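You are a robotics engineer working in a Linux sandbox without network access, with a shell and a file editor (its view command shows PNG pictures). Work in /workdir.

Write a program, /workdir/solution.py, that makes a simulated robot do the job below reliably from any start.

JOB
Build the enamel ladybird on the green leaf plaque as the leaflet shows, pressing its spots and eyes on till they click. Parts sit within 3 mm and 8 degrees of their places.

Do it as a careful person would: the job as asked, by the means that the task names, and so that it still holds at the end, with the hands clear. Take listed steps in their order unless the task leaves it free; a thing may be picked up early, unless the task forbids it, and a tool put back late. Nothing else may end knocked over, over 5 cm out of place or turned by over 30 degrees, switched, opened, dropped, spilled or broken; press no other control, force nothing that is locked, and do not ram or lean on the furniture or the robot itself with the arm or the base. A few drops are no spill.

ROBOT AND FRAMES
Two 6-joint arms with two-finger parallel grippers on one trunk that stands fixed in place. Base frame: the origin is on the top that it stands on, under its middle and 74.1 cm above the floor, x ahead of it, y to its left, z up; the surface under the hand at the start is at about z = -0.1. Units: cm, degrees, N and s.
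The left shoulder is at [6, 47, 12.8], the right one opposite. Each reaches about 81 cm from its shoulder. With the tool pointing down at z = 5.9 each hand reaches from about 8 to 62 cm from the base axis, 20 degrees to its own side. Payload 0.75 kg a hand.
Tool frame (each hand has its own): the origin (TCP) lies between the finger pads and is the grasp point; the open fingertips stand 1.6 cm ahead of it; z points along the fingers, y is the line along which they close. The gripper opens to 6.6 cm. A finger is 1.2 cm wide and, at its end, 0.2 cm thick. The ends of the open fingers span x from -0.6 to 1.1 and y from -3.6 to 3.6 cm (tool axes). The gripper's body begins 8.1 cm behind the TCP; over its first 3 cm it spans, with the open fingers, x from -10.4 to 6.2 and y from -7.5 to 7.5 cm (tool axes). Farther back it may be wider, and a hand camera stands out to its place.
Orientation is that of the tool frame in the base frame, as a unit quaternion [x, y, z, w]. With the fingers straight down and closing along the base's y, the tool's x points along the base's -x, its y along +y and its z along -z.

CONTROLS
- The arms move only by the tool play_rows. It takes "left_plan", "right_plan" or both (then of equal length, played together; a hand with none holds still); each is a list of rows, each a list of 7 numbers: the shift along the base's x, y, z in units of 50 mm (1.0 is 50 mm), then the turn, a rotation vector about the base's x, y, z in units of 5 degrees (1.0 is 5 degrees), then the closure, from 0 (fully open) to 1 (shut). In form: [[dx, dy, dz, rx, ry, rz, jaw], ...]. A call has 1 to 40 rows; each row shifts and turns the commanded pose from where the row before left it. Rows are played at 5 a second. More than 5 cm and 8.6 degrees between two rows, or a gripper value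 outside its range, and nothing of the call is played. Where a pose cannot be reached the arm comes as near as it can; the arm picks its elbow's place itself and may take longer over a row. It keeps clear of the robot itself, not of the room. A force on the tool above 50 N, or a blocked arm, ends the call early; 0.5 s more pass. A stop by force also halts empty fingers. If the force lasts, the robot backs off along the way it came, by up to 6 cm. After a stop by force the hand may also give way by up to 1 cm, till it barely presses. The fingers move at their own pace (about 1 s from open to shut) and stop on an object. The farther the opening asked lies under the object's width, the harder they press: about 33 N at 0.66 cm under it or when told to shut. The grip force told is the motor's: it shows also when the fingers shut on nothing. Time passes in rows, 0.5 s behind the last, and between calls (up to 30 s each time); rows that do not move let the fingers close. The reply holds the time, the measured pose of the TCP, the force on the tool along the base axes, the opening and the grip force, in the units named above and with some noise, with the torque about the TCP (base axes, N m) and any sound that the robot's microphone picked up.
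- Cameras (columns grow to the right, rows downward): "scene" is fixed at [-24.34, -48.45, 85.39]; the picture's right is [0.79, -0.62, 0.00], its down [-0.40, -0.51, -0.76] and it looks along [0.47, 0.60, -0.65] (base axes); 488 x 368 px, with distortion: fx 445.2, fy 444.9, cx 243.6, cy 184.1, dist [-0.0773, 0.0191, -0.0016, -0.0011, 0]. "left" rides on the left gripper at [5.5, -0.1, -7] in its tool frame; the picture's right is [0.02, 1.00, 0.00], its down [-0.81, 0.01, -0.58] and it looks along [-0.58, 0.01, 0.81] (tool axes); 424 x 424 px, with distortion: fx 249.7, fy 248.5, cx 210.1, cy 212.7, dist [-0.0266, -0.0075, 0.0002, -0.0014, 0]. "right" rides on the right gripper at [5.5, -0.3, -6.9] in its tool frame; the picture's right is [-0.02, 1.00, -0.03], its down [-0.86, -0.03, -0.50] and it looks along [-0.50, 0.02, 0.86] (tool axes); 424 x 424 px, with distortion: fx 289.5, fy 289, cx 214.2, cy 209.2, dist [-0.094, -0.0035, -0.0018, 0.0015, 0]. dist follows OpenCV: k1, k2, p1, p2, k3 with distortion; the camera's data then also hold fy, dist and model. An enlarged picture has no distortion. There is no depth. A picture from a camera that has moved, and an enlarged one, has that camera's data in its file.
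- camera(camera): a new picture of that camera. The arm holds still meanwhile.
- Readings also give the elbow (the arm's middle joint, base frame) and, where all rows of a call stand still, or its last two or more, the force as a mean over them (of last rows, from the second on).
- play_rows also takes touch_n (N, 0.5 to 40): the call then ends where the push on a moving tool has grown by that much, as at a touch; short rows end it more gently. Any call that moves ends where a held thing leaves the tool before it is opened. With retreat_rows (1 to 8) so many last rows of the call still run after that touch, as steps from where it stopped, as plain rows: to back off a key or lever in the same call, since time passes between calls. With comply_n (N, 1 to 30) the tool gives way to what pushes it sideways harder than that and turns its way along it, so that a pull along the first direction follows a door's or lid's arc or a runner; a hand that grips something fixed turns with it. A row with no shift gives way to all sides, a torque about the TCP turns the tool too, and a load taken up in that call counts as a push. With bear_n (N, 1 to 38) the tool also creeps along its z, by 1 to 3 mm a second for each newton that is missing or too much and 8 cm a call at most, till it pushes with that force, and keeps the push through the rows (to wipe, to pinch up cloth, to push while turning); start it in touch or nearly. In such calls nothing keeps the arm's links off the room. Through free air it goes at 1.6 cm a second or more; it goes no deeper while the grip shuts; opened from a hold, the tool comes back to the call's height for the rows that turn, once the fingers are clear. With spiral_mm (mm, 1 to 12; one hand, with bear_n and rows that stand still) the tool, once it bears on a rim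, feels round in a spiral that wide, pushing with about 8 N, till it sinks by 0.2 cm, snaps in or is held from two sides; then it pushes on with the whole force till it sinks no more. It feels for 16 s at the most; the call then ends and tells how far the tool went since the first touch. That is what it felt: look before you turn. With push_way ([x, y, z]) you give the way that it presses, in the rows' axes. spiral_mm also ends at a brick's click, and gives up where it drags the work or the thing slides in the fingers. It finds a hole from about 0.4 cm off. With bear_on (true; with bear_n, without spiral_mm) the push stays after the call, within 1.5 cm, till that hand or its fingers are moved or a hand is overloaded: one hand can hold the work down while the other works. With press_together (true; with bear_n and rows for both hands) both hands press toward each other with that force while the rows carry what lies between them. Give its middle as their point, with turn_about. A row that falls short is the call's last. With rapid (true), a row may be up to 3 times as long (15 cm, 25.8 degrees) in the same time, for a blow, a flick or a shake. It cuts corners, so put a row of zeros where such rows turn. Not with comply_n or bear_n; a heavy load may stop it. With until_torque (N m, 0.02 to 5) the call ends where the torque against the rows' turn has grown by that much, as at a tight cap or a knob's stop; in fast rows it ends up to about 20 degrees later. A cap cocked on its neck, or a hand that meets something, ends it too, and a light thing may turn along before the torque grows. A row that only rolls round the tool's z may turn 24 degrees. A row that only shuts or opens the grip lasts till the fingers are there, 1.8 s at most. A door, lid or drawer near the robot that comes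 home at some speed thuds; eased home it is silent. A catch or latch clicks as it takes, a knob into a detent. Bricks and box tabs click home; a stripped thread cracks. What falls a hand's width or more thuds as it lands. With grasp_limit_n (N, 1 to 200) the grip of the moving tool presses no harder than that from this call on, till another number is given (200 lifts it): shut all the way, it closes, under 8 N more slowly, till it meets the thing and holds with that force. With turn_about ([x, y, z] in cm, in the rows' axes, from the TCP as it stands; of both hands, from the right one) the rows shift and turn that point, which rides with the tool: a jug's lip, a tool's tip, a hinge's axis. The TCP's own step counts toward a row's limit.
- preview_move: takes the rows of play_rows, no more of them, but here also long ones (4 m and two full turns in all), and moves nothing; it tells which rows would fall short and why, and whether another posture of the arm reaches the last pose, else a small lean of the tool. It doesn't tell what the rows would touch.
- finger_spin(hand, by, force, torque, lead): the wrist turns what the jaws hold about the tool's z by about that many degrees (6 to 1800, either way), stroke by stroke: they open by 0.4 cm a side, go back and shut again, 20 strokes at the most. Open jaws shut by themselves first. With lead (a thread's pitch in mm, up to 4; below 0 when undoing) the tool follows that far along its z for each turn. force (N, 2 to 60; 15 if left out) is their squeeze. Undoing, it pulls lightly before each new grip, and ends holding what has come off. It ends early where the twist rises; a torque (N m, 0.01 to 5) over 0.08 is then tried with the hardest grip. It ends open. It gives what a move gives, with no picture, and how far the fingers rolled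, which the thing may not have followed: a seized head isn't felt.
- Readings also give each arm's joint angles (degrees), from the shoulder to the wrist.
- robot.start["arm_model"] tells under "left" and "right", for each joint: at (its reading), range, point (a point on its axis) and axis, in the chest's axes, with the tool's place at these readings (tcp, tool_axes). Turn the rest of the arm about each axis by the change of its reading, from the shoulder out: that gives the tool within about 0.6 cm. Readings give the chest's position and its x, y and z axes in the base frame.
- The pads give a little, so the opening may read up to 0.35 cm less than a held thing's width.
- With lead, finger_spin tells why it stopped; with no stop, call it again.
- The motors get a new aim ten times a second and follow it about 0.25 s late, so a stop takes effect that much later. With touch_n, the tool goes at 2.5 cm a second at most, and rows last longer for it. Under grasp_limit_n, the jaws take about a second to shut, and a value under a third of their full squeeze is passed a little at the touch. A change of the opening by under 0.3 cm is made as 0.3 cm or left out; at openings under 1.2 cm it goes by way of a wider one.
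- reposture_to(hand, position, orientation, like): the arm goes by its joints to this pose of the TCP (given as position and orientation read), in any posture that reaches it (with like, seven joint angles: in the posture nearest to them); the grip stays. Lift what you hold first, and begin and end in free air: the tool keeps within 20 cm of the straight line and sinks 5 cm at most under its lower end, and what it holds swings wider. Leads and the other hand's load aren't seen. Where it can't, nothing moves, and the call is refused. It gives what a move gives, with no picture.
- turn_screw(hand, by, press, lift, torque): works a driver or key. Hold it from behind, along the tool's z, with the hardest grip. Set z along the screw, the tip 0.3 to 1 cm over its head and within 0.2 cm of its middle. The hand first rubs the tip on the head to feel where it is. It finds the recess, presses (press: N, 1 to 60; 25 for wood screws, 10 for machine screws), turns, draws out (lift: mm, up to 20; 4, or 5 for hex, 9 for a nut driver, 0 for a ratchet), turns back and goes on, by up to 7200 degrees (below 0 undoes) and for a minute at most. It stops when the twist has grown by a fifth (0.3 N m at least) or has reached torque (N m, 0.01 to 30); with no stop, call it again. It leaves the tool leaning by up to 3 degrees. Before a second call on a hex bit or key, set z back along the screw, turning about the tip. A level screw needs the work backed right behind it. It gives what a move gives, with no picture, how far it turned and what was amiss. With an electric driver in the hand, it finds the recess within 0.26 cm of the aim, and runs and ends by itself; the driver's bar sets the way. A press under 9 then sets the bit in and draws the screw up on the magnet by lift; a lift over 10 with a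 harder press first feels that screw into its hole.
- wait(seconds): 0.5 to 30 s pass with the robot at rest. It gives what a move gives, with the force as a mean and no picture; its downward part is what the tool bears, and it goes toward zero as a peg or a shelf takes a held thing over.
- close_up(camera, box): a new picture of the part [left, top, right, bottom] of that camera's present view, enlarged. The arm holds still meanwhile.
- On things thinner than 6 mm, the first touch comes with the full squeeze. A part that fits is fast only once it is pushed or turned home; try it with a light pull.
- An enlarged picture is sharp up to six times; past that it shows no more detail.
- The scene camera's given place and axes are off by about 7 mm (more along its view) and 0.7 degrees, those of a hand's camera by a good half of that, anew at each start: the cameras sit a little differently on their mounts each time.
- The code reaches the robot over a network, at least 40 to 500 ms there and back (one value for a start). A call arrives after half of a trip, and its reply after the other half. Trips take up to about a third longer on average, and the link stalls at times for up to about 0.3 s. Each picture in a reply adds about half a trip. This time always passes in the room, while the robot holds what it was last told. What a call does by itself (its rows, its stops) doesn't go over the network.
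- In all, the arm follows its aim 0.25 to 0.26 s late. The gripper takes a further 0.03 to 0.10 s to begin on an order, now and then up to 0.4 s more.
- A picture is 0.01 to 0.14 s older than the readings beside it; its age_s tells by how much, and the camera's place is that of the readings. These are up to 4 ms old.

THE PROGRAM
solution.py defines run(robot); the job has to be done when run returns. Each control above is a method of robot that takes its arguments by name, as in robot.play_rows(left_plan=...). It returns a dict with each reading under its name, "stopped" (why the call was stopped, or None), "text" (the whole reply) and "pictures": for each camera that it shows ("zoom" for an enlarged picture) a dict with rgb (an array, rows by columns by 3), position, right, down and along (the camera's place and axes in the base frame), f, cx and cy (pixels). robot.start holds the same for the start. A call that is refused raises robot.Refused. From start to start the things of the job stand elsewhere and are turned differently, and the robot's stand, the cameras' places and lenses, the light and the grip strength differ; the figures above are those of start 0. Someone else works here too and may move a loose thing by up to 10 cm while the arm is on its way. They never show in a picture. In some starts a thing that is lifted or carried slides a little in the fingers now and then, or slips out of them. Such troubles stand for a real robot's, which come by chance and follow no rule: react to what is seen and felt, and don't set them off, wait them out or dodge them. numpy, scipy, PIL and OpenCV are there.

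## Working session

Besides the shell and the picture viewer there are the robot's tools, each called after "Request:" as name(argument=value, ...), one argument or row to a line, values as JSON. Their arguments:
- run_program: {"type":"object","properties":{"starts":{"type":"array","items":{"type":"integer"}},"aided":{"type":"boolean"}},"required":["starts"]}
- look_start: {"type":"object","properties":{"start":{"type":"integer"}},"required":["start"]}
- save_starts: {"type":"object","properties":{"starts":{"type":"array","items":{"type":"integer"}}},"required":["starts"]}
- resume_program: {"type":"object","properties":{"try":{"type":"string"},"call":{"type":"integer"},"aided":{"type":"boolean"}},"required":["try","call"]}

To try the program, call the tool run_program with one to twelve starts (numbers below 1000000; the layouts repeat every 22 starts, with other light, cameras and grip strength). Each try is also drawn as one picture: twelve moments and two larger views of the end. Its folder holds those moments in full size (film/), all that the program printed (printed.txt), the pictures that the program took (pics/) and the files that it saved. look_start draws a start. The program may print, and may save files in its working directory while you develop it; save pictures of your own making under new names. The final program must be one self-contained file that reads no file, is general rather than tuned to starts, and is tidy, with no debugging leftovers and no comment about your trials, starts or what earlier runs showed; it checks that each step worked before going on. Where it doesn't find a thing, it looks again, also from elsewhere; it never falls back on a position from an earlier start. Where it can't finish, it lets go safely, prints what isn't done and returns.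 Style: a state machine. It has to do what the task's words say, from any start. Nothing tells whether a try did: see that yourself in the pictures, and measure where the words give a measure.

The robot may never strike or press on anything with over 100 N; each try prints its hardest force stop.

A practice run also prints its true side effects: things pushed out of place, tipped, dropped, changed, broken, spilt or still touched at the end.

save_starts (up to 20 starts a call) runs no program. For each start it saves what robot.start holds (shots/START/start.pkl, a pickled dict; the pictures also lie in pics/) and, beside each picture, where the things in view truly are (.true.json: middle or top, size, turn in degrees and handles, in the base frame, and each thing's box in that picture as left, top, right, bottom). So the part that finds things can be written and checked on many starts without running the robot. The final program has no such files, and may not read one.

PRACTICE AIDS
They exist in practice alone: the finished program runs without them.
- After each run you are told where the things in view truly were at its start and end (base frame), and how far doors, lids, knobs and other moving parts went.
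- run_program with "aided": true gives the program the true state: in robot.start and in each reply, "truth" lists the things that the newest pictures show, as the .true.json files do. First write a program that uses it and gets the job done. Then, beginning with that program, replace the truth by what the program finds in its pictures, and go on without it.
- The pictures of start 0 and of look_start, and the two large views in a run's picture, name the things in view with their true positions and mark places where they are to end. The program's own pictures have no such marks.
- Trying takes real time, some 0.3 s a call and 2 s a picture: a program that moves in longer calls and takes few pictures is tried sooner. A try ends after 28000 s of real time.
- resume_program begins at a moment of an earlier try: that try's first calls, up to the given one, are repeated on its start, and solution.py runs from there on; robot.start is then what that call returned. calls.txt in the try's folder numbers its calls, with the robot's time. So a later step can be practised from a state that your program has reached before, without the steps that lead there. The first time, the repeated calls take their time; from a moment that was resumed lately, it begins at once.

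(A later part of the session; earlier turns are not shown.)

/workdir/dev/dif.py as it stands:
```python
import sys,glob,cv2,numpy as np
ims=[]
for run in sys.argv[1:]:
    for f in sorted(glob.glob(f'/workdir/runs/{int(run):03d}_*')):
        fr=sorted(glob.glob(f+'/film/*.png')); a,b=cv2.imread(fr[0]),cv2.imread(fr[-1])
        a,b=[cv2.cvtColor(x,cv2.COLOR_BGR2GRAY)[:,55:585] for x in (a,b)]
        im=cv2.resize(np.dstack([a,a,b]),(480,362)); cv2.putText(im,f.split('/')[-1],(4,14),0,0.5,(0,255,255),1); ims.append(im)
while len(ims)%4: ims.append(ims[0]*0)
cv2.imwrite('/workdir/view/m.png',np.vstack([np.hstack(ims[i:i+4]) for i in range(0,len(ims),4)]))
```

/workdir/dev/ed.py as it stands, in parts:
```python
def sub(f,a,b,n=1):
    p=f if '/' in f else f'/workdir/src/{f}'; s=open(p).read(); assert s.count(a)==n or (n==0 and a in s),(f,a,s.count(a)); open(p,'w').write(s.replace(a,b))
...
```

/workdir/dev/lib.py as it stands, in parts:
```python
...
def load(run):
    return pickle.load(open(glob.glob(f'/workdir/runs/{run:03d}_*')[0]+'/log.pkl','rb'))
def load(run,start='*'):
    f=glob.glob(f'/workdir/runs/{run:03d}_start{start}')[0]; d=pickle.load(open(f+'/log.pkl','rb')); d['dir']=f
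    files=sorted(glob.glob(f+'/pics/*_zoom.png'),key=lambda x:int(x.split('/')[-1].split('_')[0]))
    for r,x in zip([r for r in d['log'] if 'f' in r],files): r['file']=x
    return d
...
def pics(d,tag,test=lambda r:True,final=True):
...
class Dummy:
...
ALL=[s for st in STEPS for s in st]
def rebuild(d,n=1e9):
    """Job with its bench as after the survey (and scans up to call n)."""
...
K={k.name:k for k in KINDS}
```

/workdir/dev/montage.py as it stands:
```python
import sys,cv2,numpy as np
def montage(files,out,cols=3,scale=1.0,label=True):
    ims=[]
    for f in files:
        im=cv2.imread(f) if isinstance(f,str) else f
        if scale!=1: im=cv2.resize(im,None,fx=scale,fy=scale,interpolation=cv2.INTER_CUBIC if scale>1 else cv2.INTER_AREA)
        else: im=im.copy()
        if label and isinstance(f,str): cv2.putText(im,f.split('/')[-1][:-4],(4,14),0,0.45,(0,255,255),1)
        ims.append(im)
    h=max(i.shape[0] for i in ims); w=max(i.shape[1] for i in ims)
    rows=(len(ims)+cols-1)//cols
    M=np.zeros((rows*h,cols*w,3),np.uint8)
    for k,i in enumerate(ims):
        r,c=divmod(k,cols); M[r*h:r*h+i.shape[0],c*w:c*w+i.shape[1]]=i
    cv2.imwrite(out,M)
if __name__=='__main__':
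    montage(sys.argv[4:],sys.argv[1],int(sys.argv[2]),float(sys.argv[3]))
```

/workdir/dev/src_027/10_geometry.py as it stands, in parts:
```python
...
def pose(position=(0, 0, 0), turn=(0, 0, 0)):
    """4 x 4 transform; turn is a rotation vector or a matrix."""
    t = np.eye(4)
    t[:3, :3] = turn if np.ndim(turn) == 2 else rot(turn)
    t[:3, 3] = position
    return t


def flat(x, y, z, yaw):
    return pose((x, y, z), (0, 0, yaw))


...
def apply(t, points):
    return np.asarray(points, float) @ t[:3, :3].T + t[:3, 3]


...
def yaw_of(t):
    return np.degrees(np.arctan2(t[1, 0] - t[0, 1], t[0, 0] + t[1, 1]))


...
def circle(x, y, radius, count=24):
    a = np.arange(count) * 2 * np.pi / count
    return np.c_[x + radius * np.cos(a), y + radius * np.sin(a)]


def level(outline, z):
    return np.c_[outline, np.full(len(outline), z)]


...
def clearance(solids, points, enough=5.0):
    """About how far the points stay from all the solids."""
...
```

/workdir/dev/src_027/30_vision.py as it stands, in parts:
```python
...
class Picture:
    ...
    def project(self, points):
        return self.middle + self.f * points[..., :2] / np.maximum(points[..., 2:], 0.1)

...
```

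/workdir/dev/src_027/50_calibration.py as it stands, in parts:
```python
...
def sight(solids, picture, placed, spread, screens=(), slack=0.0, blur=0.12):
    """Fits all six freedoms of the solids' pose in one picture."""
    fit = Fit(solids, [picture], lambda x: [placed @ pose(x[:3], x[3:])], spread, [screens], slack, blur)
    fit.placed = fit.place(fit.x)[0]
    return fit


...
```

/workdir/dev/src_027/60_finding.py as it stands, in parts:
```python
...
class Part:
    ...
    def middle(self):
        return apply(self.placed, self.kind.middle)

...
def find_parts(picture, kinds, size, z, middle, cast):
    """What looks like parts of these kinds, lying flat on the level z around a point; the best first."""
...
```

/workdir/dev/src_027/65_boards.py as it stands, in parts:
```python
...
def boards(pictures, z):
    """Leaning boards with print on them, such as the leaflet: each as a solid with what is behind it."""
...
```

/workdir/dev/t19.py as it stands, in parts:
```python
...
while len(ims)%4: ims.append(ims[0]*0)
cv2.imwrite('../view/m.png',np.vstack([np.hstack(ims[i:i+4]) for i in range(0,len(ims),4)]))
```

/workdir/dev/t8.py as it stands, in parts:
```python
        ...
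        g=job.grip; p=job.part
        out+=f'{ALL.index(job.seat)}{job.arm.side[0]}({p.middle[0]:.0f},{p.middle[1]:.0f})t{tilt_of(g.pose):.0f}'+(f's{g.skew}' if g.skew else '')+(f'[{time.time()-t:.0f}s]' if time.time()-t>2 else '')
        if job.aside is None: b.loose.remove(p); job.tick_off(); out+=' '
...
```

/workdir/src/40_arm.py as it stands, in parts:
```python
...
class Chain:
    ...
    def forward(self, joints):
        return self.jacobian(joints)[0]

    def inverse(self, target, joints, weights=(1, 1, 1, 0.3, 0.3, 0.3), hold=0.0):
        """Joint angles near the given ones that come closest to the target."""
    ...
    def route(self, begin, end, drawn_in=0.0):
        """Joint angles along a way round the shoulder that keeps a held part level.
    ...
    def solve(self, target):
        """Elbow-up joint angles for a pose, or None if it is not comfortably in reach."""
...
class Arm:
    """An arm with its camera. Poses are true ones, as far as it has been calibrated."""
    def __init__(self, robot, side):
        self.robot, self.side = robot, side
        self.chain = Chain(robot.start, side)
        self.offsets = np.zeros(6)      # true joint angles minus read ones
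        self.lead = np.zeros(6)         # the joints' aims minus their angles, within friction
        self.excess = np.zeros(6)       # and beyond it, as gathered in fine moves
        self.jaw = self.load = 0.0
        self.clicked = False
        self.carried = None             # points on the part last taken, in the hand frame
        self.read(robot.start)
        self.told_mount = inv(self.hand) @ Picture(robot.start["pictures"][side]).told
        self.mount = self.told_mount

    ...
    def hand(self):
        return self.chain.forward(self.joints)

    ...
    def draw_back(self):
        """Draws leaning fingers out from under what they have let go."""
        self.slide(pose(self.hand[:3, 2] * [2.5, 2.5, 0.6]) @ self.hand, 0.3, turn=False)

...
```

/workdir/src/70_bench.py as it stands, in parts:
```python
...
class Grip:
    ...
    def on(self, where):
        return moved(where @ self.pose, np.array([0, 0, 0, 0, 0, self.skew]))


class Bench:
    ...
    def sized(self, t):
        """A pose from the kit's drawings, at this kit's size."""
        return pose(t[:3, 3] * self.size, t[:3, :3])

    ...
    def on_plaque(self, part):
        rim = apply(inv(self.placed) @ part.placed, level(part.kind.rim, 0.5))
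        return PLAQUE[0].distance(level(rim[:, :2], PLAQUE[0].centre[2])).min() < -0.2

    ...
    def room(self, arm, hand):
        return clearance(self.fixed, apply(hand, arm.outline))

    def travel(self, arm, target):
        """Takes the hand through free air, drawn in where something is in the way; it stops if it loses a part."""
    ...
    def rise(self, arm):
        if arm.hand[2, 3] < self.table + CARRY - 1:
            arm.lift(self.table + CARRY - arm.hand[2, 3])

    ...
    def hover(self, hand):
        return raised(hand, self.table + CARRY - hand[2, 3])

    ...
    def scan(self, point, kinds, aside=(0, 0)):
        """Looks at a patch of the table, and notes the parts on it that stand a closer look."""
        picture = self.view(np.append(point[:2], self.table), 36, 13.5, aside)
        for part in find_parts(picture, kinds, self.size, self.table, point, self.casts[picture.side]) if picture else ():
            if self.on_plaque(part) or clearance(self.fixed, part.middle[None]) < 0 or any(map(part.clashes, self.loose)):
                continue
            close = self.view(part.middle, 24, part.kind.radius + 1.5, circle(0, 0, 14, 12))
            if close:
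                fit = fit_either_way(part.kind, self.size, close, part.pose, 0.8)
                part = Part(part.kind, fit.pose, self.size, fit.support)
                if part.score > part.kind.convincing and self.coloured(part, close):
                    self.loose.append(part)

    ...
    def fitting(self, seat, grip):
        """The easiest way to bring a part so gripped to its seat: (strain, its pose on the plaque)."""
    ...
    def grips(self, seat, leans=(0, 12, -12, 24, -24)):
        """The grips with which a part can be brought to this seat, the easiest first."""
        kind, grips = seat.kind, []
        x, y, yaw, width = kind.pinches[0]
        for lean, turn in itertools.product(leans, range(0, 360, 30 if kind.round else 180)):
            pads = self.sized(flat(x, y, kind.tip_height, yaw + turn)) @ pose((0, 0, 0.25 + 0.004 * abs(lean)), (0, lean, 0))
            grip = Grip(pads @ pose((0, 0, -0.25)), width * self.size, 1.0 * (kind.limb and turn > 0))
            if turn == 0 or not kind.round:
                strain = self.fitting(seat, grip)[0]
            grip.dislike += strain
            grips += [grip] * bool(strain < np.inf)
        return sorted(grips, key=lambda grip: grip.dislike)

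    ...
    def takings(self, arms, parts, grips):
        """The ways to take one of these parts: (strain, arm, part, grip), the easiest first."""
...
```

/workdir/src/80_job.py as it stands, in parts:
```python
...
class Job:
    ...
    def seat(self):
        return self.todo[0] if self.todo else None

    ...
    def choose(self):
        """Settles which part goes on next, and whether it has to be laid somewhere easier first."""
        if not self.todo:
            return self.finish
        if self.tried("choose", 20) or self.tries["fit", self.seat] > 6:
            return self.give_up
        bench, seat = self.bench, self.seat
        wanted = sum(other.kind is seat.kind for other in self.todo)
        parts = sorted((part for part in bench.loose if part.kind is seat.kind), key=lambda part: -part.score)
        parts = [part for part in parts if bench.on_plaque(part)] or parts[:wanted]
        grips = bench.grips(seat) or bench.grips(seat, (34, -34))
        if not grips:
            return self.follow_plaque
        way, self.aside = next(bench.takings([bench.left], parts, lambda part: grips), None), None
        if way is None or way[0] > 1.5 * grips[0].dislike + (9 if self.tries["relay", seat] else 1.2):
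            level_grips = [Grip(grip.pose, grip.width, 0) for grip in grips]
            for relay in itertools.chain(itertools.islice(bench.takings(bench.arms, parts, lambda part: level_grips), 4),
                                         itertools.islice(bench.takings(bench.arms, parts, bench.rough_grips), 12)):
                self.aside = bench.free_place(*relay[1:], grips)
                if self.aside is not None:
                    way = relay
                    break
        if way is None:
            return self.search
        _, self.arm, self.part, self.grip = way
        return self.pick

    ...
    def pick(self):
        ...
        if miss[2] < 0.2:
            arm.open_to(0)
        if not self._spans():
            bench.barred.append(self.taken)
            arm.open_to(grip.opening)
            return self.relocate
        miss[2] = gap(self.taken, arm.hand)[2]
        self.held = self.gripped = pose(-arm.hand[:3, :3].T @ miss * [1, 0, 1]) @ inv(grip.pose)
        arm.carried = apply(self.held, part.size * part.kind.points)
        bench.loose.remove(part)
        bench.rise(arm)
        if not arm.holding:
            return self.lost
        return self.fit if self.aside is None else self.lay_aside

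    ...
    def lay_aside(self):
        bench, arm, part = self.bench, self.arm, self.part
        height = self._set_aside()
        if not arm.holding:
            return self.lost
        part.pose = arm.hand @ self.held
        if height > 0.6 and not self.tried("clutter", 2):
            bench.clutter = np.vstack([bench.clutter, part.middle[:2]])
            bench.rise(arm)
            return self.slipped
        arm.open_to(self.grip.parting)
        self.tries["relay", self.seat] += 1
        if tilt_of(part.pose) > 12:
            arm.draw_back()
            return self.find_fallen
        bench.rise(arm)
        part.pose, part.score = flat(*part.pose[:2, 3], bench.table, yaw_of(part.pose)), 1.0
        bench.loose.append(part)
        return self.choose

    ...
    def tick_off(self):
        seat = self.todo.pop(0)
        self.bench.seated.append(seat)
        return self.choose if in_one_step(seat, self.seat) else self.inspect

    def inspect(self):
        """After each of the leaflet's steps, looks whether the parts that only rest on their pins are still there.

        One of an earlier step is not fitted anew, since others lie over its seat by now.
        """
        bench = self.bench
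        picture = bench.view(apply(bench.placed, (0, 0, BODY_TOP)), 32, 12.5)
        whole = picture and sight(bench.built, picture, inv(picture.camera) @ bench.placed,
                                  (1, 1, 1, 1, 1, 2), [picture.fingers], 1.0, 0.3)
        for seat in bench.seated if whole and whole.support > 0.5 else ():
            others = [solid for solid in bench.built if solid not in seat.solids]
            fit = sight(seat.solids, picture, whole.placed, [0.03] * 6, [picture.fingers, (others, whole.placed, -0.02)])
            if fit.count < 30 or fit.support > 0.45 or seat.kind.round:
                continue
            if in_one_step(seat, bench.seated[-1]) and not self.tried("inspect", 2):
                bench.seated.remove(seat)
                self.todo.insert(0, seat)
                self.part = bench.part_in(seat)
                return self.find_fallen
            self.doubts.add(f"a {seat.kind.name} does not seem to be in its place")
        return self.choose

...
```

```bash
cd /workdir/dev; cat > e.py <<'E'
from ed import *
A='40_arm.py'; B='70_bench.py'; J='80_job.py'
sub(J,"arm.carried = apply(self.held, part.size * part.kind.points)","arm.carried = apply(self.held, part.size * level(part.kind.rim, 0))")
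sub(A,"# points on the part last taken, in the hand frame","# the rim of the part last taken, in the hand frame")
sub(J,'''            arm.draw_back()
            return self.find_fallen
''','''            arm.draw_back()
            bench.rise(arm)
            return self.find_fallen
''')
# long lines
sub(B,'''        for part in find_parts(picture, kinds, self.size, self.table, point, self.casts[picture.side]) if picture else ():
            if self.on_plaque(part) or clearance(self.fixed, part.middle[None]) < 0 or any(map(part.clashes, self.loose)):
''','''        parts = find_parts(picture, kinds, self.size, self.table, point, self.casts[picture.side]) if picture else ()
        for part in parts:
            if self.on_plaque(part) or any(map(part.clashes, self.loose)) \\
                    or clearance(self.fixed, part.middle[None]) < 0:
''')
sub(B,'''            pads = self.sized(flat(x, y, kind.tip_height, yaw + turn)) @ pose((0, 0, 0.25 + 0.004 * abs(lean)), (0, lean, 0))
''','''            tips = self.sized(flat(x, y, kind.tip_height, yaw + turn))
            pads = tips @ pose((0, 0, 0.25 + 0.004 * abs(lean)), (0, lean, 0))
''')
sub(J,'''            for relay in itertools.chain(itertools.islice(bench.takings(bench.arms, parts, lambda part: level_grips), 4),
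                                         itertools.islice(bench.takings(bench.arms, parts, bench.rough_grips), 12)):
''','''            neat = bench.takings(bench.arms, parts, lambda part: level_grips)
            rough = bench.takings(bench.arms, parts, bench.rough_grips)
            for relay in itertools.chain(itertools.islice(neat, 4), itertools.islice(rough, 12)):
''')
sub(J,'''            others = [solid for solid in bench.built if solid not in seat.solids]
            fit = sight(seat.solids, picture, whole.placed, [0.03] * 6, [picture.fingers, (others, whole.placed, -0.02)])
''','''            others = ([solid for solid in bench.built if solid not in seat.solids], whole.placed, -0.02)
            fit = sight(seat.solids, picture, whole.placed, [0.03] * 6, [picture.fingers, others])
''')
E
python e.py; cat ../src/*.py | awk 'length>120'
cat > t21.py <<'E'
from lib import *
def swing(arm,route):
    R=[b.room(arm,arm.chain.forward(j)) for j in route]; arm.angles=route[-1]-arm.offsets
    if min(R)<2.5: print(f'   {TAG} {arm.side} hold {arm.holding} ends {R[0]:.1f} {R[-1]:.1f} min {min(R):.1f} n<2 {sum(r<2 for r in R)} to',arm.hand[:3,3].round())
    return True
Arm.swing=swing; Arm.lift=lambda *a:None
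for a in sys.argv[1:]:
    run,st=map(int,a.split(','))
    d=load(run,st); job=rebuild(d,[r for r in d["log"] if r["state"]=="pick"][0]["n"]); b=job.bench; print(st,len(b.loose),len(b.fixed)-6)
    for arm in b.arms: arm.angles=arm.chain.solve(flat(28, 0.95 * arm.chain.shoulder[1], 22, 0))
    for k in range(45):
        r=job.choose()
        if r!=job.pick: print('  ',r.__name__); break
        g=job.grip; p=job.part; arm=job.arm; TAG=f'{ALL.index(job.seat)}'
        arm.jaw,arm.opening=0,g.opening; b.travel(arm,b.hover(g.on(p.pose)))
        arm.jaw,arm.opening=1,g.width; arm.carried=apply(inv(g.pose),p.size*level(p.kind.rim,0))
        if job.aside is None:
            b.travel(arm,b.hover(b.plaque@b.fitting(job.seat,g)[1]@g.pose)); b.loose.remove(p); job.tick_off()
        else:
            b.travel(arm,b.hover(job.aside)); w=job.aside@inv(g.pose); p.pose=flat(*w[:2,3],b.table,yaw_of(w)); job.tries['relay',job.seat]+=1
        arm.jaw=0
E
(python t21.py 27,{151..156} > /tmp/a.txt 2>&1 &  python t21.py 27,{157..162} > /tmp/b.txt 2>&1; wait); cat /tmp/a.txt /tmp/b.txt
```

```text
151 20 2
   finish
152 20 2
   finish
153 20 2
   5 left hold False ends 5.0 1.6 min 1.6 n<2 1 to [60. 33.  7.]
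   5 left hold True ends 2.1 4.7 min 2.1 n<2 0 to [14. 12.  7.]
   finish
154 20 2
   finish
155 20 2
   finish
156 20 2
   finish
157 20 2
   finish
158 20 2
   finish
159 20 2
   finish
160 20 2
   17 right hold True ends 2.4 5.0 min 2.4 n<2 0 to [16. -0.  7.]
   finish
161 20 2
   finish
162 20 2
   17 right hold False ends 5.0 1.2 min 1.2 n<2 1 to [63. -6.  7.]
   17 right hold True ends 1.6 5.0 min 1.6 n<2 1 to [16.  0.  7.]
   finish
```

```bash
cd /workdir/dev; (python t21.py 22,{109,118,127,129,130,132} > /tmp/a.txt 2>&1 &  python t21.py 22,{133,134,136,138,139,150} > /tmp/b.txt 2>&1; wait); cat /tmp/a.txt /tmp/b.txt | grep -v finish; python dif.py 22
```

```text
109 20 2
   5 left hold False ends 5.0 1.7 min 1.7 n<2 1 to [60. 33.  7.]
   5 left hold True ends 2.2 4.7 min 2.2 n<2 0 to [14. 12.  7.]
118 20 2
   17 right hold False ends 5.0 1.1 min 1.1 n<2 1 to [63. -6.  7.]
   17 right hold True ends 1.6 5.0 min 1.6 n<2 1 to [16.  0.  7.]
127 20 2
129 20 2
130 20 2
132 20 2
133 20 2
134 20 2
136 20 2
138 20 2
139 20 2
150 20 2
   17 right hold False ends 5.0 1.7 min 1.7 n<2 1 to [ 60. -14.   7.]
   17 right hold True ends 2.0 5.0 min 2.0 n<2 1 to [16.  0.  7.]
```

View /workdir/view/m.png

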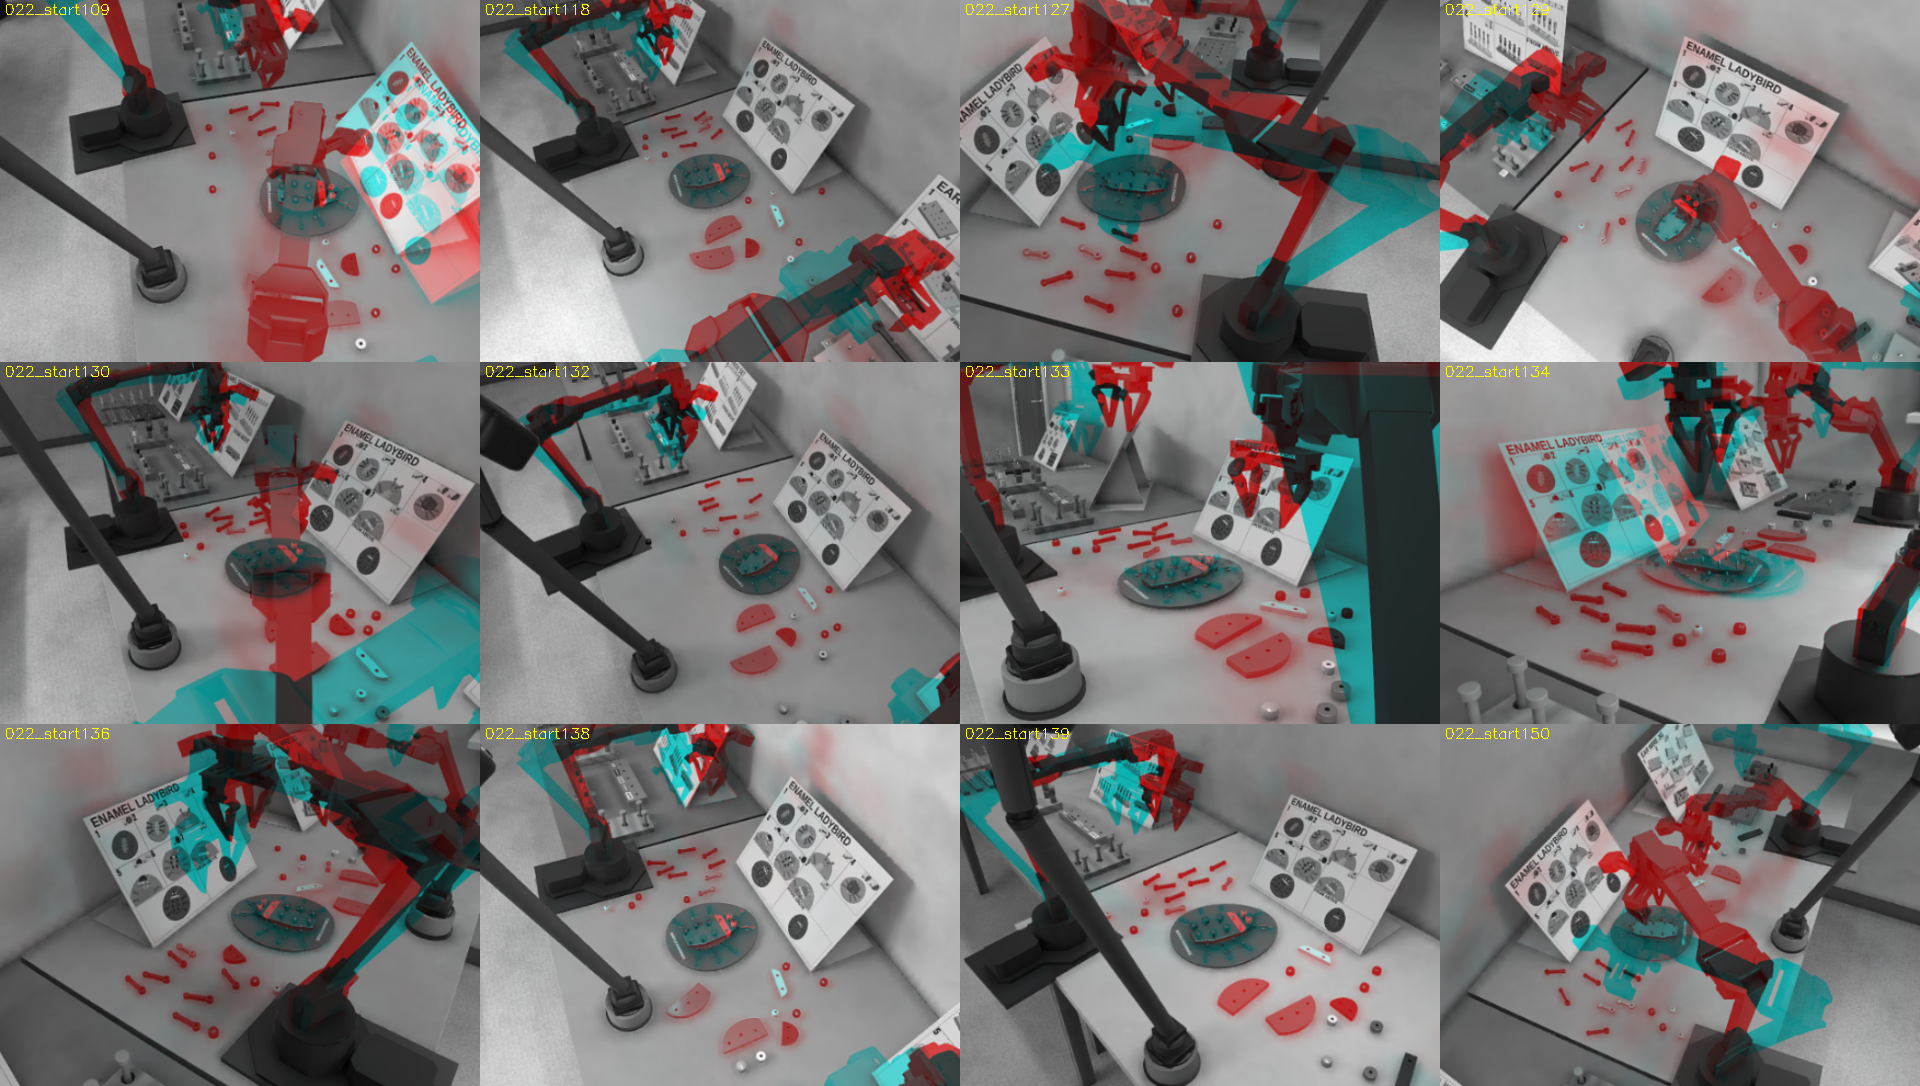

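```bash
cd /workdir/dev; cat ../runs/022_start134/printed.txt | cut -c1-600; python - <<'E'
import glob,cv2,numpy as np
fr=sorted(glob.glob('/workdir/runs/022_start134/film/*.png'))
ims=[]
for f in fr[:8]:
    im=cv2.resize(cv2.imread(f)[:,55:585],(424,320)); cv2.putText(im,f.split('/')[-1],(4,14),0,0.5,(0,255,255),1); ims.append(im)
cv2.imwrite('/workdir/view/n.png',np.vstack([np.hstack(ims[i:i+4]) for i in range(0,len(ims),4)]))
E
python dif.py 21
```

```text
253 relocate 2; 264 find_fallen 2; STOP 367 stopped in row 7 (left hand): the held thing left the tool; the commanded pose is now the measured one
519 follow_plaque 5; 1038 press_top 12; 1102 press_top 13; 1174 press_top 14; 1285 relocate 16; 1466 press_top 17; 2436s real
```

View /workdir/view/n.png

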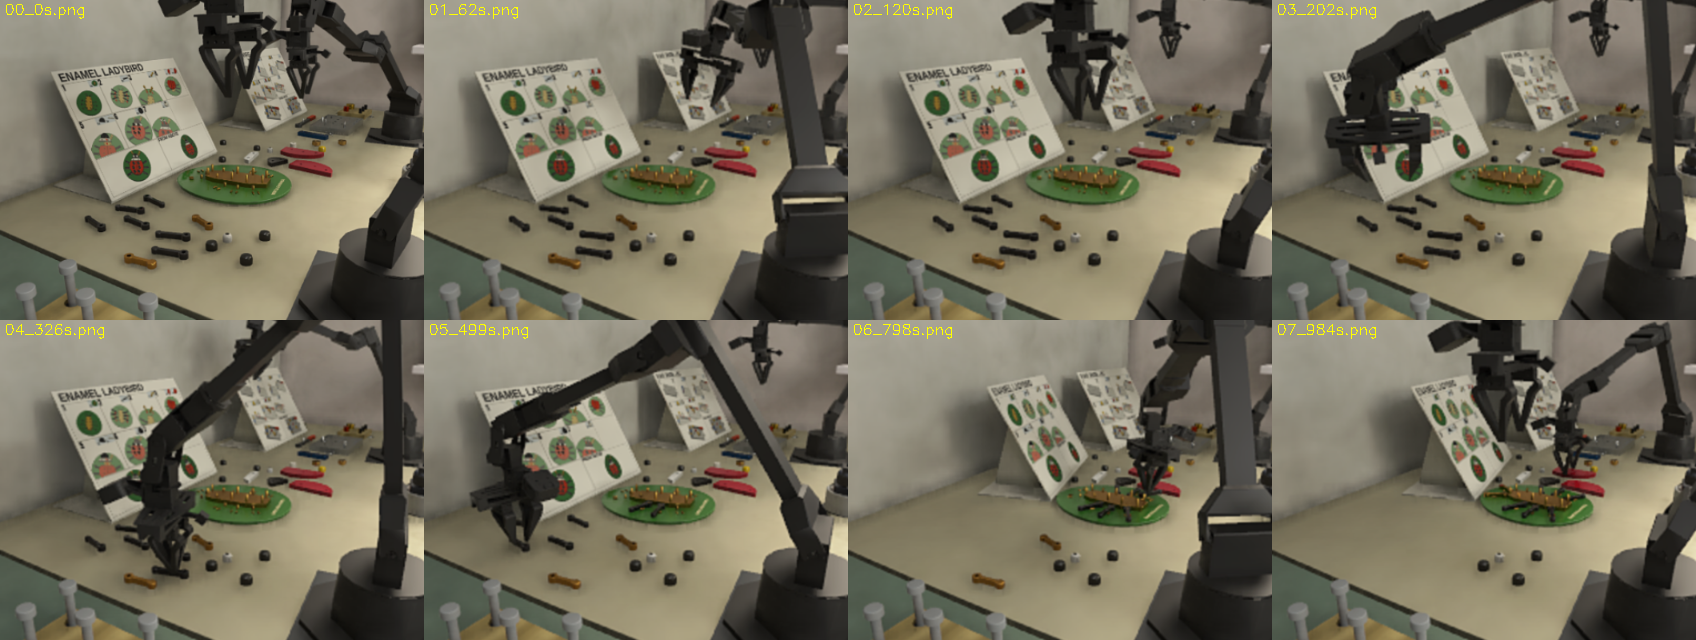

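View /workdir/view/m.png

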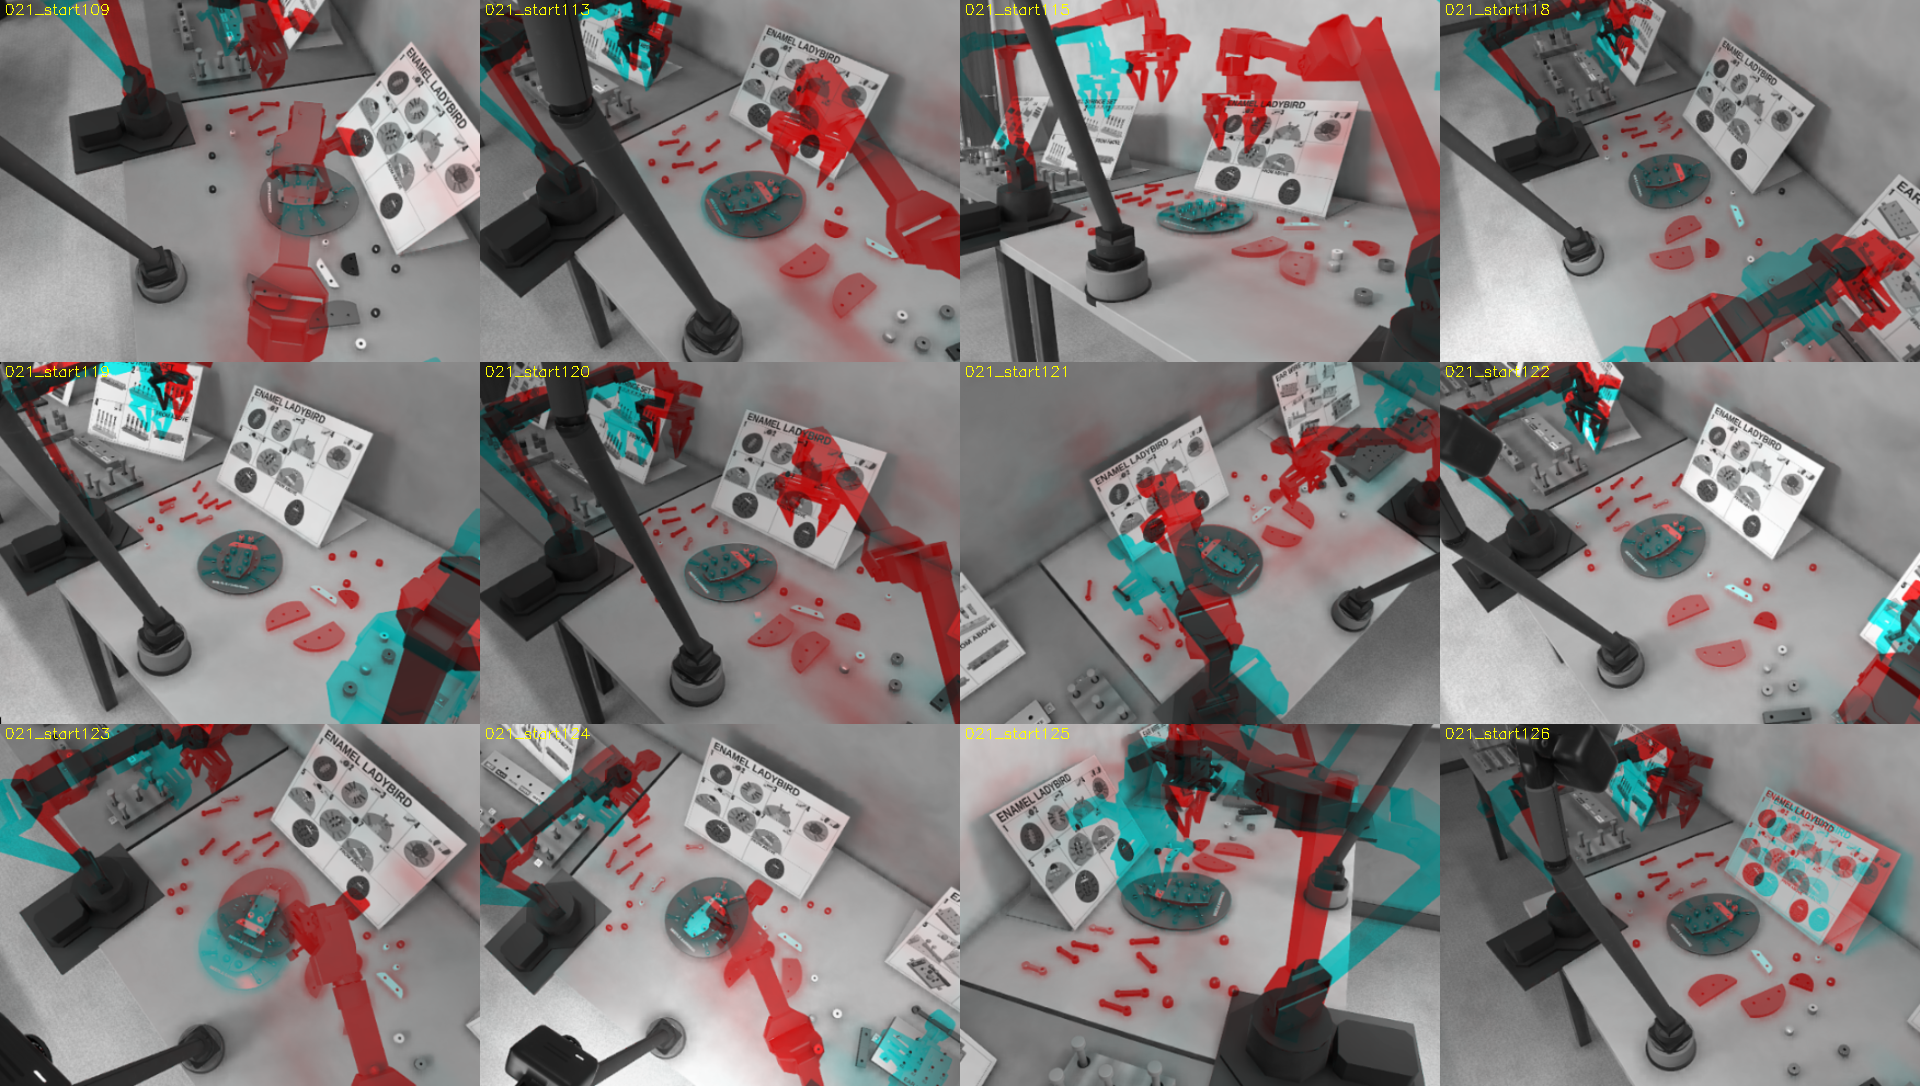

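```bash
cd /workdir/dev; grep -E "^\[|^   (left|right)|STOP|SOUND" ../runs/022_start134/trace.txt | sed -n 5,80p | grep -v "release\|check\|tick_off" | cut -c1-200 | head -50; grep -A1 "survey" ../runs/022_start134/trace.txt | head -2 | cut -c1-100; grep -E "^   [0-9] \[" ../runs/022_start134/trace.txt | head -2 | cut -c1-500; cat ../runs/021_start126/printed.txt | cut -c1-400;  python - <<'E'
import glob,cv2,numpy as np
fr=sorted(glob.glob('/workdir/runs/021_start126/film/*.png'))
ims=[]
for f in fr[:8]:
    im=cv2.resize(cv2.imread(f)[:,55:585],(424,320)); cv2.putText(im,f.split('/')[-1],(4,14),0,0.5,(0,255,255),1); ims.append(im)
cv2.imwrite('/workdir/view/n.png',np.vstack([np.hstack(ims[i:i+4]) for i in range(0,len(ims),4)]))
E
```

```text
[54] 85s survey (0, 'leg')
[149] 235s choose (0, 'leg')
   left [38.62 46.85  0.51] yaw 6 grip 0 tilt 0 at [1.76 0.   0.34] skew 0 open 2.1 None
[149] 235s pick (0, 'leg')
[172] 256s fit (0, 'leg')
[199] 282s choose (1, 'leg')
   left [41.   41.76  0.5 ] yaw 11 grip 0 tilt 0 at [1.76 0.   0.34] skew 0 open 2.1 None
[199] 282s pick (1, 'leg')
[221] 296s fit (1, 'leg')
[246] 318s choose (2, 'leg')
   left [54.35 35.81  0.48] yaw -172 grip 180 tilt 0 at [1.76 0.   0.34] skew 0 open 2.1 None
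[246] 318s pick (2, 'leg')
[253] 328s relocate (2, 'leg')
[264] 339s find_fallen (2, 'leg')
[274] 356s choose (2, 'leg')
   left [56.56 43.63  0.51] yaw 159 grip 180 tilt 0 at [1.76 0.   0.34] skew 0 open 2.1 None
[274] 356s pick (2, 'leg')
[295] 372s fit (2, 'leg')
[324] 399s choose (3, 'leg')
   left [49.81 40.06  0.49] yaw -13 grip 0 tilt 0 at [1.76 0.   0.34] skew 0 open 2.1 None
[324] 399s pick (3, 'leg')
[351] 420s fit (3, 'leg')
  STOP 367 stopped in row 7 (left hand): the held thing left the tool; the commanded pose is now the measured one
[371] 442s choose (4, 'leg')
   left [52.12 30.48  0.47] yaw -19 grip 180 tilt 12 at [1.71 0.   0.39] skew 0 open 2.1 [14.7 12. ]
[371] 442s pick (4, 'leg')
[396] 459s lay_aside (4, 'leg')
[404] 470s choose (4, 'leg')
   left [14.07 12.    0.5 ] yaw 180 grip 0 tilt 0 at [1.76 0.   0.34] skew 0 open 2.1 None
[404] 470s pick (4, 'leg')
[430] 489s fit (4, 'leg')
[453] 511s choose (5, 'leg')
   left [63.29 36.72  0.75] yaw -17 grip -0 tilt 36 at [ 2.91 -0.    0.42] skew -25 open 2.1 [14.43 11.75]
[453] 511s pick (5, 'leg')
[479] 529s lay_aside (5, 'leg')
[489] 548s choose (5, 'leg')
   left [14.54 12.04  0.5 ] yaw -30 grip 0 tilt 0 at [1.76 0.   0.34] skew 0 open 2.1 None
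[489] 548s pick (5, 'leg')
[516] 562s fit (5, 'leg')
[519] 566s follow_plaque (5, 'leg')
[522] 575s fit (5, 'leg')
[550] 606s inspect (6, 'feeler')
[552] 610s choose (6, 'feeler')
   left [38.57 35.03  0.48] yaw -29 grip 0 tilt 0 at [1.76 0.   0.34] skew 0 open 2.1 None
[552] 610s pick (6, 'feeler')
[568] 631s fit (6, 'feeler')
[586] 657s choose (7, 'feeler')
   left [41.46 50.99  0.48] yaw 1 grip 180 tilt 0 at [1.76 0.   0.32] skew 0 open 2.1 [14.34 12.  ]
[586] 659s pick (7, 'feeler')
[605] 677s lay_aside (7, 'feeler')
[54] 85s survey (0, 'leg')
  #79 scan sup 0.76/228 x [ 0.04  0.01  0.   -0.63]
   2 ['collar 44,-5 0.84', 'eye 32,39 0.87', 'eye 41,-13 0.96', 'feeler 41,51 0.84', 'feeler 39,35 0.78', 'head 37,-5 0.89', 'left wing case 32,-14 0.99', 'leg 41,42 0.76', 'leg 39,47 0.78', 'leg 50,40 0.75', 'leg 57,44 0.71', 'leg 54,36 0.83', 'leg 52,31 0.79', 'right wing case 26,-4 0.99', 'spot 26,44 0.98', 'spot 33,42 0.93', 'spot 26,36 0.95', 'spot 50,-0 0.88', 'spot 57,-16 0.94', 'spot 45,-14 0.97']
   2 ['collar 44,-5 0.84', 'eye 32,39 0.87', 'eye 41,-13 0.96', 'feeler 41,51 0.84', 'feeler 39,35 0.78', 'head 37,-5 0.89', 'left wing case 32,-14 0.99', 'leg 57,44 0.71', 'leg 50,40 0.76', 'leg 52,30 0.77', 'right wing case 26,-4 0.99', 'spot 26,44 0.98', 'spot 33,42 0.93', 'spot 26,36 0.95', 'spot 50,-0 0.88', 'spot 57,-16 0.94', 'spot 45,-14 0.97']
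157 relocate 0; 1163 relocate 17; 1748s real
```

View /workdir/view/n.png

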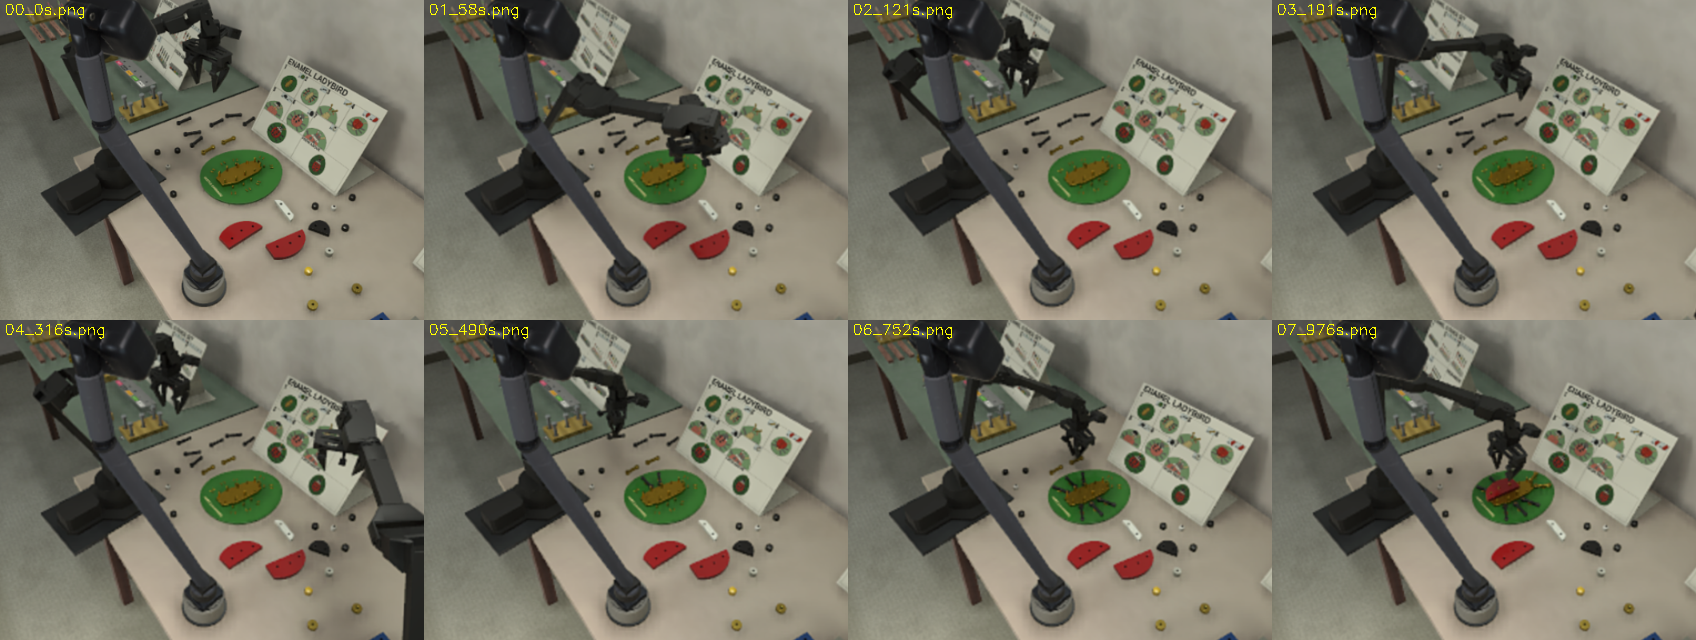

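```bash
cd /workdir/dev; cat > t22.py <<'E'
from lib import *
def oldroom(hand): return clearance(b.fixed, apply(hand, np.vstack([GRIPPER, (0, 3.6, 0), (0, -3.6, 0)])))
for run in map(int,sys.argv[1:]):
  for f in sorted(glob.glob(f'/workdir/runs/{run:03d}_*')):
    st=f.split('start')[-1]; d=load(run,st); L=d['log']; job=rebuild(d,[r for r in L if r["state"]=="pick"][0]["n"]) if 'loose' in L[-1] else None
    if job is None:
        job=Job(Dummy(d)); job.bench.fixed+=boards(pics(d,'survey'),L[-1]['table'])
    b=job.bench
    for i,r in enumerate(L[:-1]):
        q=L[i+1]
        if r['state']!='pick' or r['tag']!='_sight_loose': continue
        hand=r['camera']@inv(r['mount'])
        if hand[2,3]>r['table']+1.3 or q['state'] not in('pick','fit'): continue
        arm=b.left if r['cam']=='left' else b.right; b.table=r['table']; kind=K[r['kind']]
        h0=b.hover(hand); h1=q['camera']@inv(q['mount']) if q['state']=='fit' else b.hover(q['pose']@r['grip'])
        j0=arm.chain.inverse(h0,r['angles']); j1=arm.chain.solve(h1)
        if j1 is None: continue
        arm.jaw,arm.opening=1,kind.pinches[0][3]; arm.carried=apply(inv(r['grip']),r['size']*level(kind.rim,0))
        needed=min(3,oldroom(h0),oldroom(h1))-.3; opts=[]; new=[]; done=False
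        for di in (0,.35,.7,1):
            route=arm.chain.route(j0,j1,di); H=[arm.chain.forward(j) for j in route]; R=[b.room(arm,h) for h in H]
            if not done: opts.append((min(map(oldroom,H)),di,min(R))); done=opts[-1][0]>needed
            new.append((di+sum(np.exp(4-2*np.array(R))),di,min(R)))
            if done and new[0][0]<.35: break
        if max(opts)[2]<2.2: print(run,st,r['n'],r['kind'],h0[:2,3].round(),'old',np.round(max(opts),2),'new',np.round(min(new),2))
E
(python t22.py 21 > /tmp/a.txt 2>&1 &  python t22.py 22 27 > /tmp/b.txt 2>&1; wait); cat /tmp/a.txt /tmp/b.txt
```

```text
21 109 505 leg [60. 33.] old [ 1.6   0.35 -0.14] new [144.26   0.35  -0.14]
21 122 431 leg [54. 38.] old [1.51 0.   0.71] new [1.37 0.35 2.2 ]
21 123 483 leg [53. 40.] old [4.54 0.   1.8 ] new [2.63 0.35 1.8 ]
21 126 396 leg [57. 38.] old [ 1.25  0.   -0.22] new [0.89 0.35 2.7 ]
22 109 423 leg [60. 33.] old [ 0.62  0.   -0.87] new [1.63 0.35 2.29]
22 118 870 collar [15. -0.] old [1.61 0.   1.61] new [5.92 0.   1.61]
22 118 1478 spot [63. -6.] old [-0.07  0.   -0.59] new [4.1  0.35 1.41]
22 134 476 leg [64. 37.] old [ 0.73  0.   -1.12] new [15.76  0.7   1.09]
22 150 422 leg [58. 35.] old [1.96 0.   1.32] new [0.6  0.35 3.1 ]
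22 150 1253 spot [ 60. -14.] old [1.39 0.35 2.08] new [1.4  0.35 2.08]
27 152 646 right wing case [15. -0.] old [4.52 0.   2.17] new [0.75 0.   2.17]
27 153 410 leg [60. 33.] old [ 0.62  0.   -0.84] new [2.22 0.35 2.08]
27 162 1269 spot [63. -6.] old [0.62 0.35 1.56] new [3.14 0.35 1.56]
```

```bash
cd /workdir/dev; cat ../runs/021_start123/printed.txt | cut -c1-400; grep -n "follow_plaque" -B22 -A4 ../runs/021_start123/trace.txt | cut -c1-220 | head -60; grep -l follow_plaque ../runs/0*/printed.txt
```

```text
149 search 0; 203 follow_plaque 0; STOP 854 stopped in row 8 (right hand): the held thing left the tool; the commanded pose is now the measured one
854 lost 10; 856 find_fallen 10; 1719s real
32-  #138 scan sup 0.99/94 x [-0.06 -0.01 -0.02]
33-  #144 scan sup 0.97/266 x [-0.01 -0.01 -0.    0.01]
34-  #146 scan sup 0.95/228 x [-0.05 -0.07 -0.03 -0.15]
35-  #148 scan sup 0.97/92 x [ 0.02 -0.11 -0.02]
36-   2 ['collar 45,-18 0.95', 'eye 51,-11 0.99', 'eye 49,-16 0.97', 'feeler 49,49 0.79', 'feeler 39,32 0.88', 'head 42,-8 0.98', 'left wing case 33,-4 0.98', 'leg 42,49 0.86', 'leg 34,41 0.85', 'leg 54,40 0.90', 'leg 39
37-[149] 180s search (0, 'leg')
38-  #169 scan sup 0.56/71 x [-0.06  0.04 -0.01]
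39-  #171 scan sup 0.60/73 x [-0.05 -0.03 -0.01]
40-  #179 scan sup 0.62/72 x [ 0.1   0.1  -0.01]
41-   2 ['collar 45,-18 0.95', 'eye 51,-11 0.99', 'eye 49,-16 0.97', 'feeler 49,49 0.79', 'feeler 39,32 0.88', 'head 42,-8 0.98', 'left wing case 33,-4 0.98', 'leg 42,49 0.86', 'leg 34,41 0.85', 'leg 54,40 0.90', 'leg 39
42-[178] 218s choose (0, 'leg')
43-   left [38.85 36.15  0.26] yaw -0 grip 0 tilt 0 at [1.68 0.   0.33] skew 0 open 2.1 None
44-[178] 218s pick (0, 'leg')
45-  #182 _sight_loose sup 0.88/200 x [ 0.    0.05  0.   -0.08]
46-  #185 _sight_loose sup 0.90/203 x [-0.02 -0.04  0.    0.04]
47-  lower gate 1.00: 1@202 9@160 7@124 21@99 9@83 6@82 1@74 7@63 4@47 2@32 3@11 9@-10 turned [0.55 0.22 0.46] stretch 35
48-  #197 _sight_loose sup 0.85/213 x [-0.    0.03 -0.    0.1 ]
49-  jaws 0.00 -> 0.57 [ 0.01  0.01  0.01 -0.06 -0.    0.06]
50-[200] 232s fit (0, 'leg')
51-  #203 fitted sup 0.89/150 x [ 0.04  0.02  0.03  0.01 -0.36  0.08]
52-  #203 fitted sup 0.67/140 x [ 0.1  -0.01 -0.33 -0.12  5.22 -0.27]
53-  #204 _sight_plaque sup 0.10/339 x [ 0.4  -0.43  0.   -0.16]
54:[203] 236s follow_plaque (0, 'leg')
55-[206] 245s fit (0, 'leg')
56-  #210 fitted sup 0.89/148 x [ 0.04  0.01  0.03  0.04 -0.39  0.05]
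57-  #210 fitted sup 0.83/143 x [ 0.08  0.01 -0.05 -0.65 -1.47  0.23]
58-  #211 _sight_plaque sup 0.83/329 x [-0.04 -0.11  0.05  0.02]
../runs/018_start128/printed.txt
../runs/021_start123/printed.txt
../runs/022_start134/printed.txt
../runs/024_start132/printed.txt
../runs/024_start136/printed.txt
../runs/025_start102/printed.txt
../runs/026_start138/printed.txt
../runs/027_start153/printed.txt
```

```bash
cd /workdir/dev; cat > t23.py <<'E'
from lib import *
ims=[]
for a in sys.argv[1:]:
    run,st=map(int,a.split(',')); d=load(run,st); L=d['log']; z=L[-1]['table']
    P=pics(d,'view|survey',lambda r:r['state']=='survey' and r['cam']=='left' and r['f']<420)
    X,Y=np.meshgrid(np.arange(75,5,-.2),np.arange(85,25,-.2),indexing='ij'); G=np.dstack([X,Y,X*0+z]); acc=[]
    for p in P:
        c=apply(inv(p.camera),G.reshape(-1,3)); u=p.project(c).reshape(*X.shape,2).astype(np.float32)
        im=cv2.remap(p.rgb.astype(np.float32),u[...,0],u[...,1],1,borderValue=(np.nan,)*3); im[im.max(2)<62]=np.nan; im[(c[:,2]<1).reshape(X.shape)]=np.nan; acc.append(im)
    im=np.nan_to_num(np.nanmedian(acc,0)).astype(np.uint8)[:,:,::-1].copy()
    for x in range(10,75,10): cv2.line(im,(0,int((75-x)*5)),(300,int((75-x)*5)),(255,255,0)); cv2.putText(im,str(x),(278,int((75-x)*5)),0,.4,(0,255,255))
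    for y in range(30,85,10): cv2.line(im,(int((85-y)*5),0),(int((85-y)*5),350),(255,255,0)); cv2.putText(im,str(y),(int((85-y)*5),345),0,.4,(0,255,255))
    for k,w,s in [r for r in L if r['state']=='pick'][0]['loose']: cv2.circle(im,(int((85-w[1,3])*5),int((75-w[0,3])*5)),4,(0,0,255))
    cv2.putText(im,str(st),(4,14),0,.5,(0,255,255)); ims.append(im)
cv2.imwrite('../view/m.png',np.vstack([np.hstack(ims[i:i+6]) for i in range(0,len(ims),6)]))
E
python t23.py 27,{151..162} 2>&1 | tail -3
```

```text
/workdir/dev/t23.py:10: RuntimeWarning: All-NaN slice encountered
  im=np.nan_to_num(np.nanmedian(acc,0)).astype(np.uint8)[:,:,::-1].copy()
```

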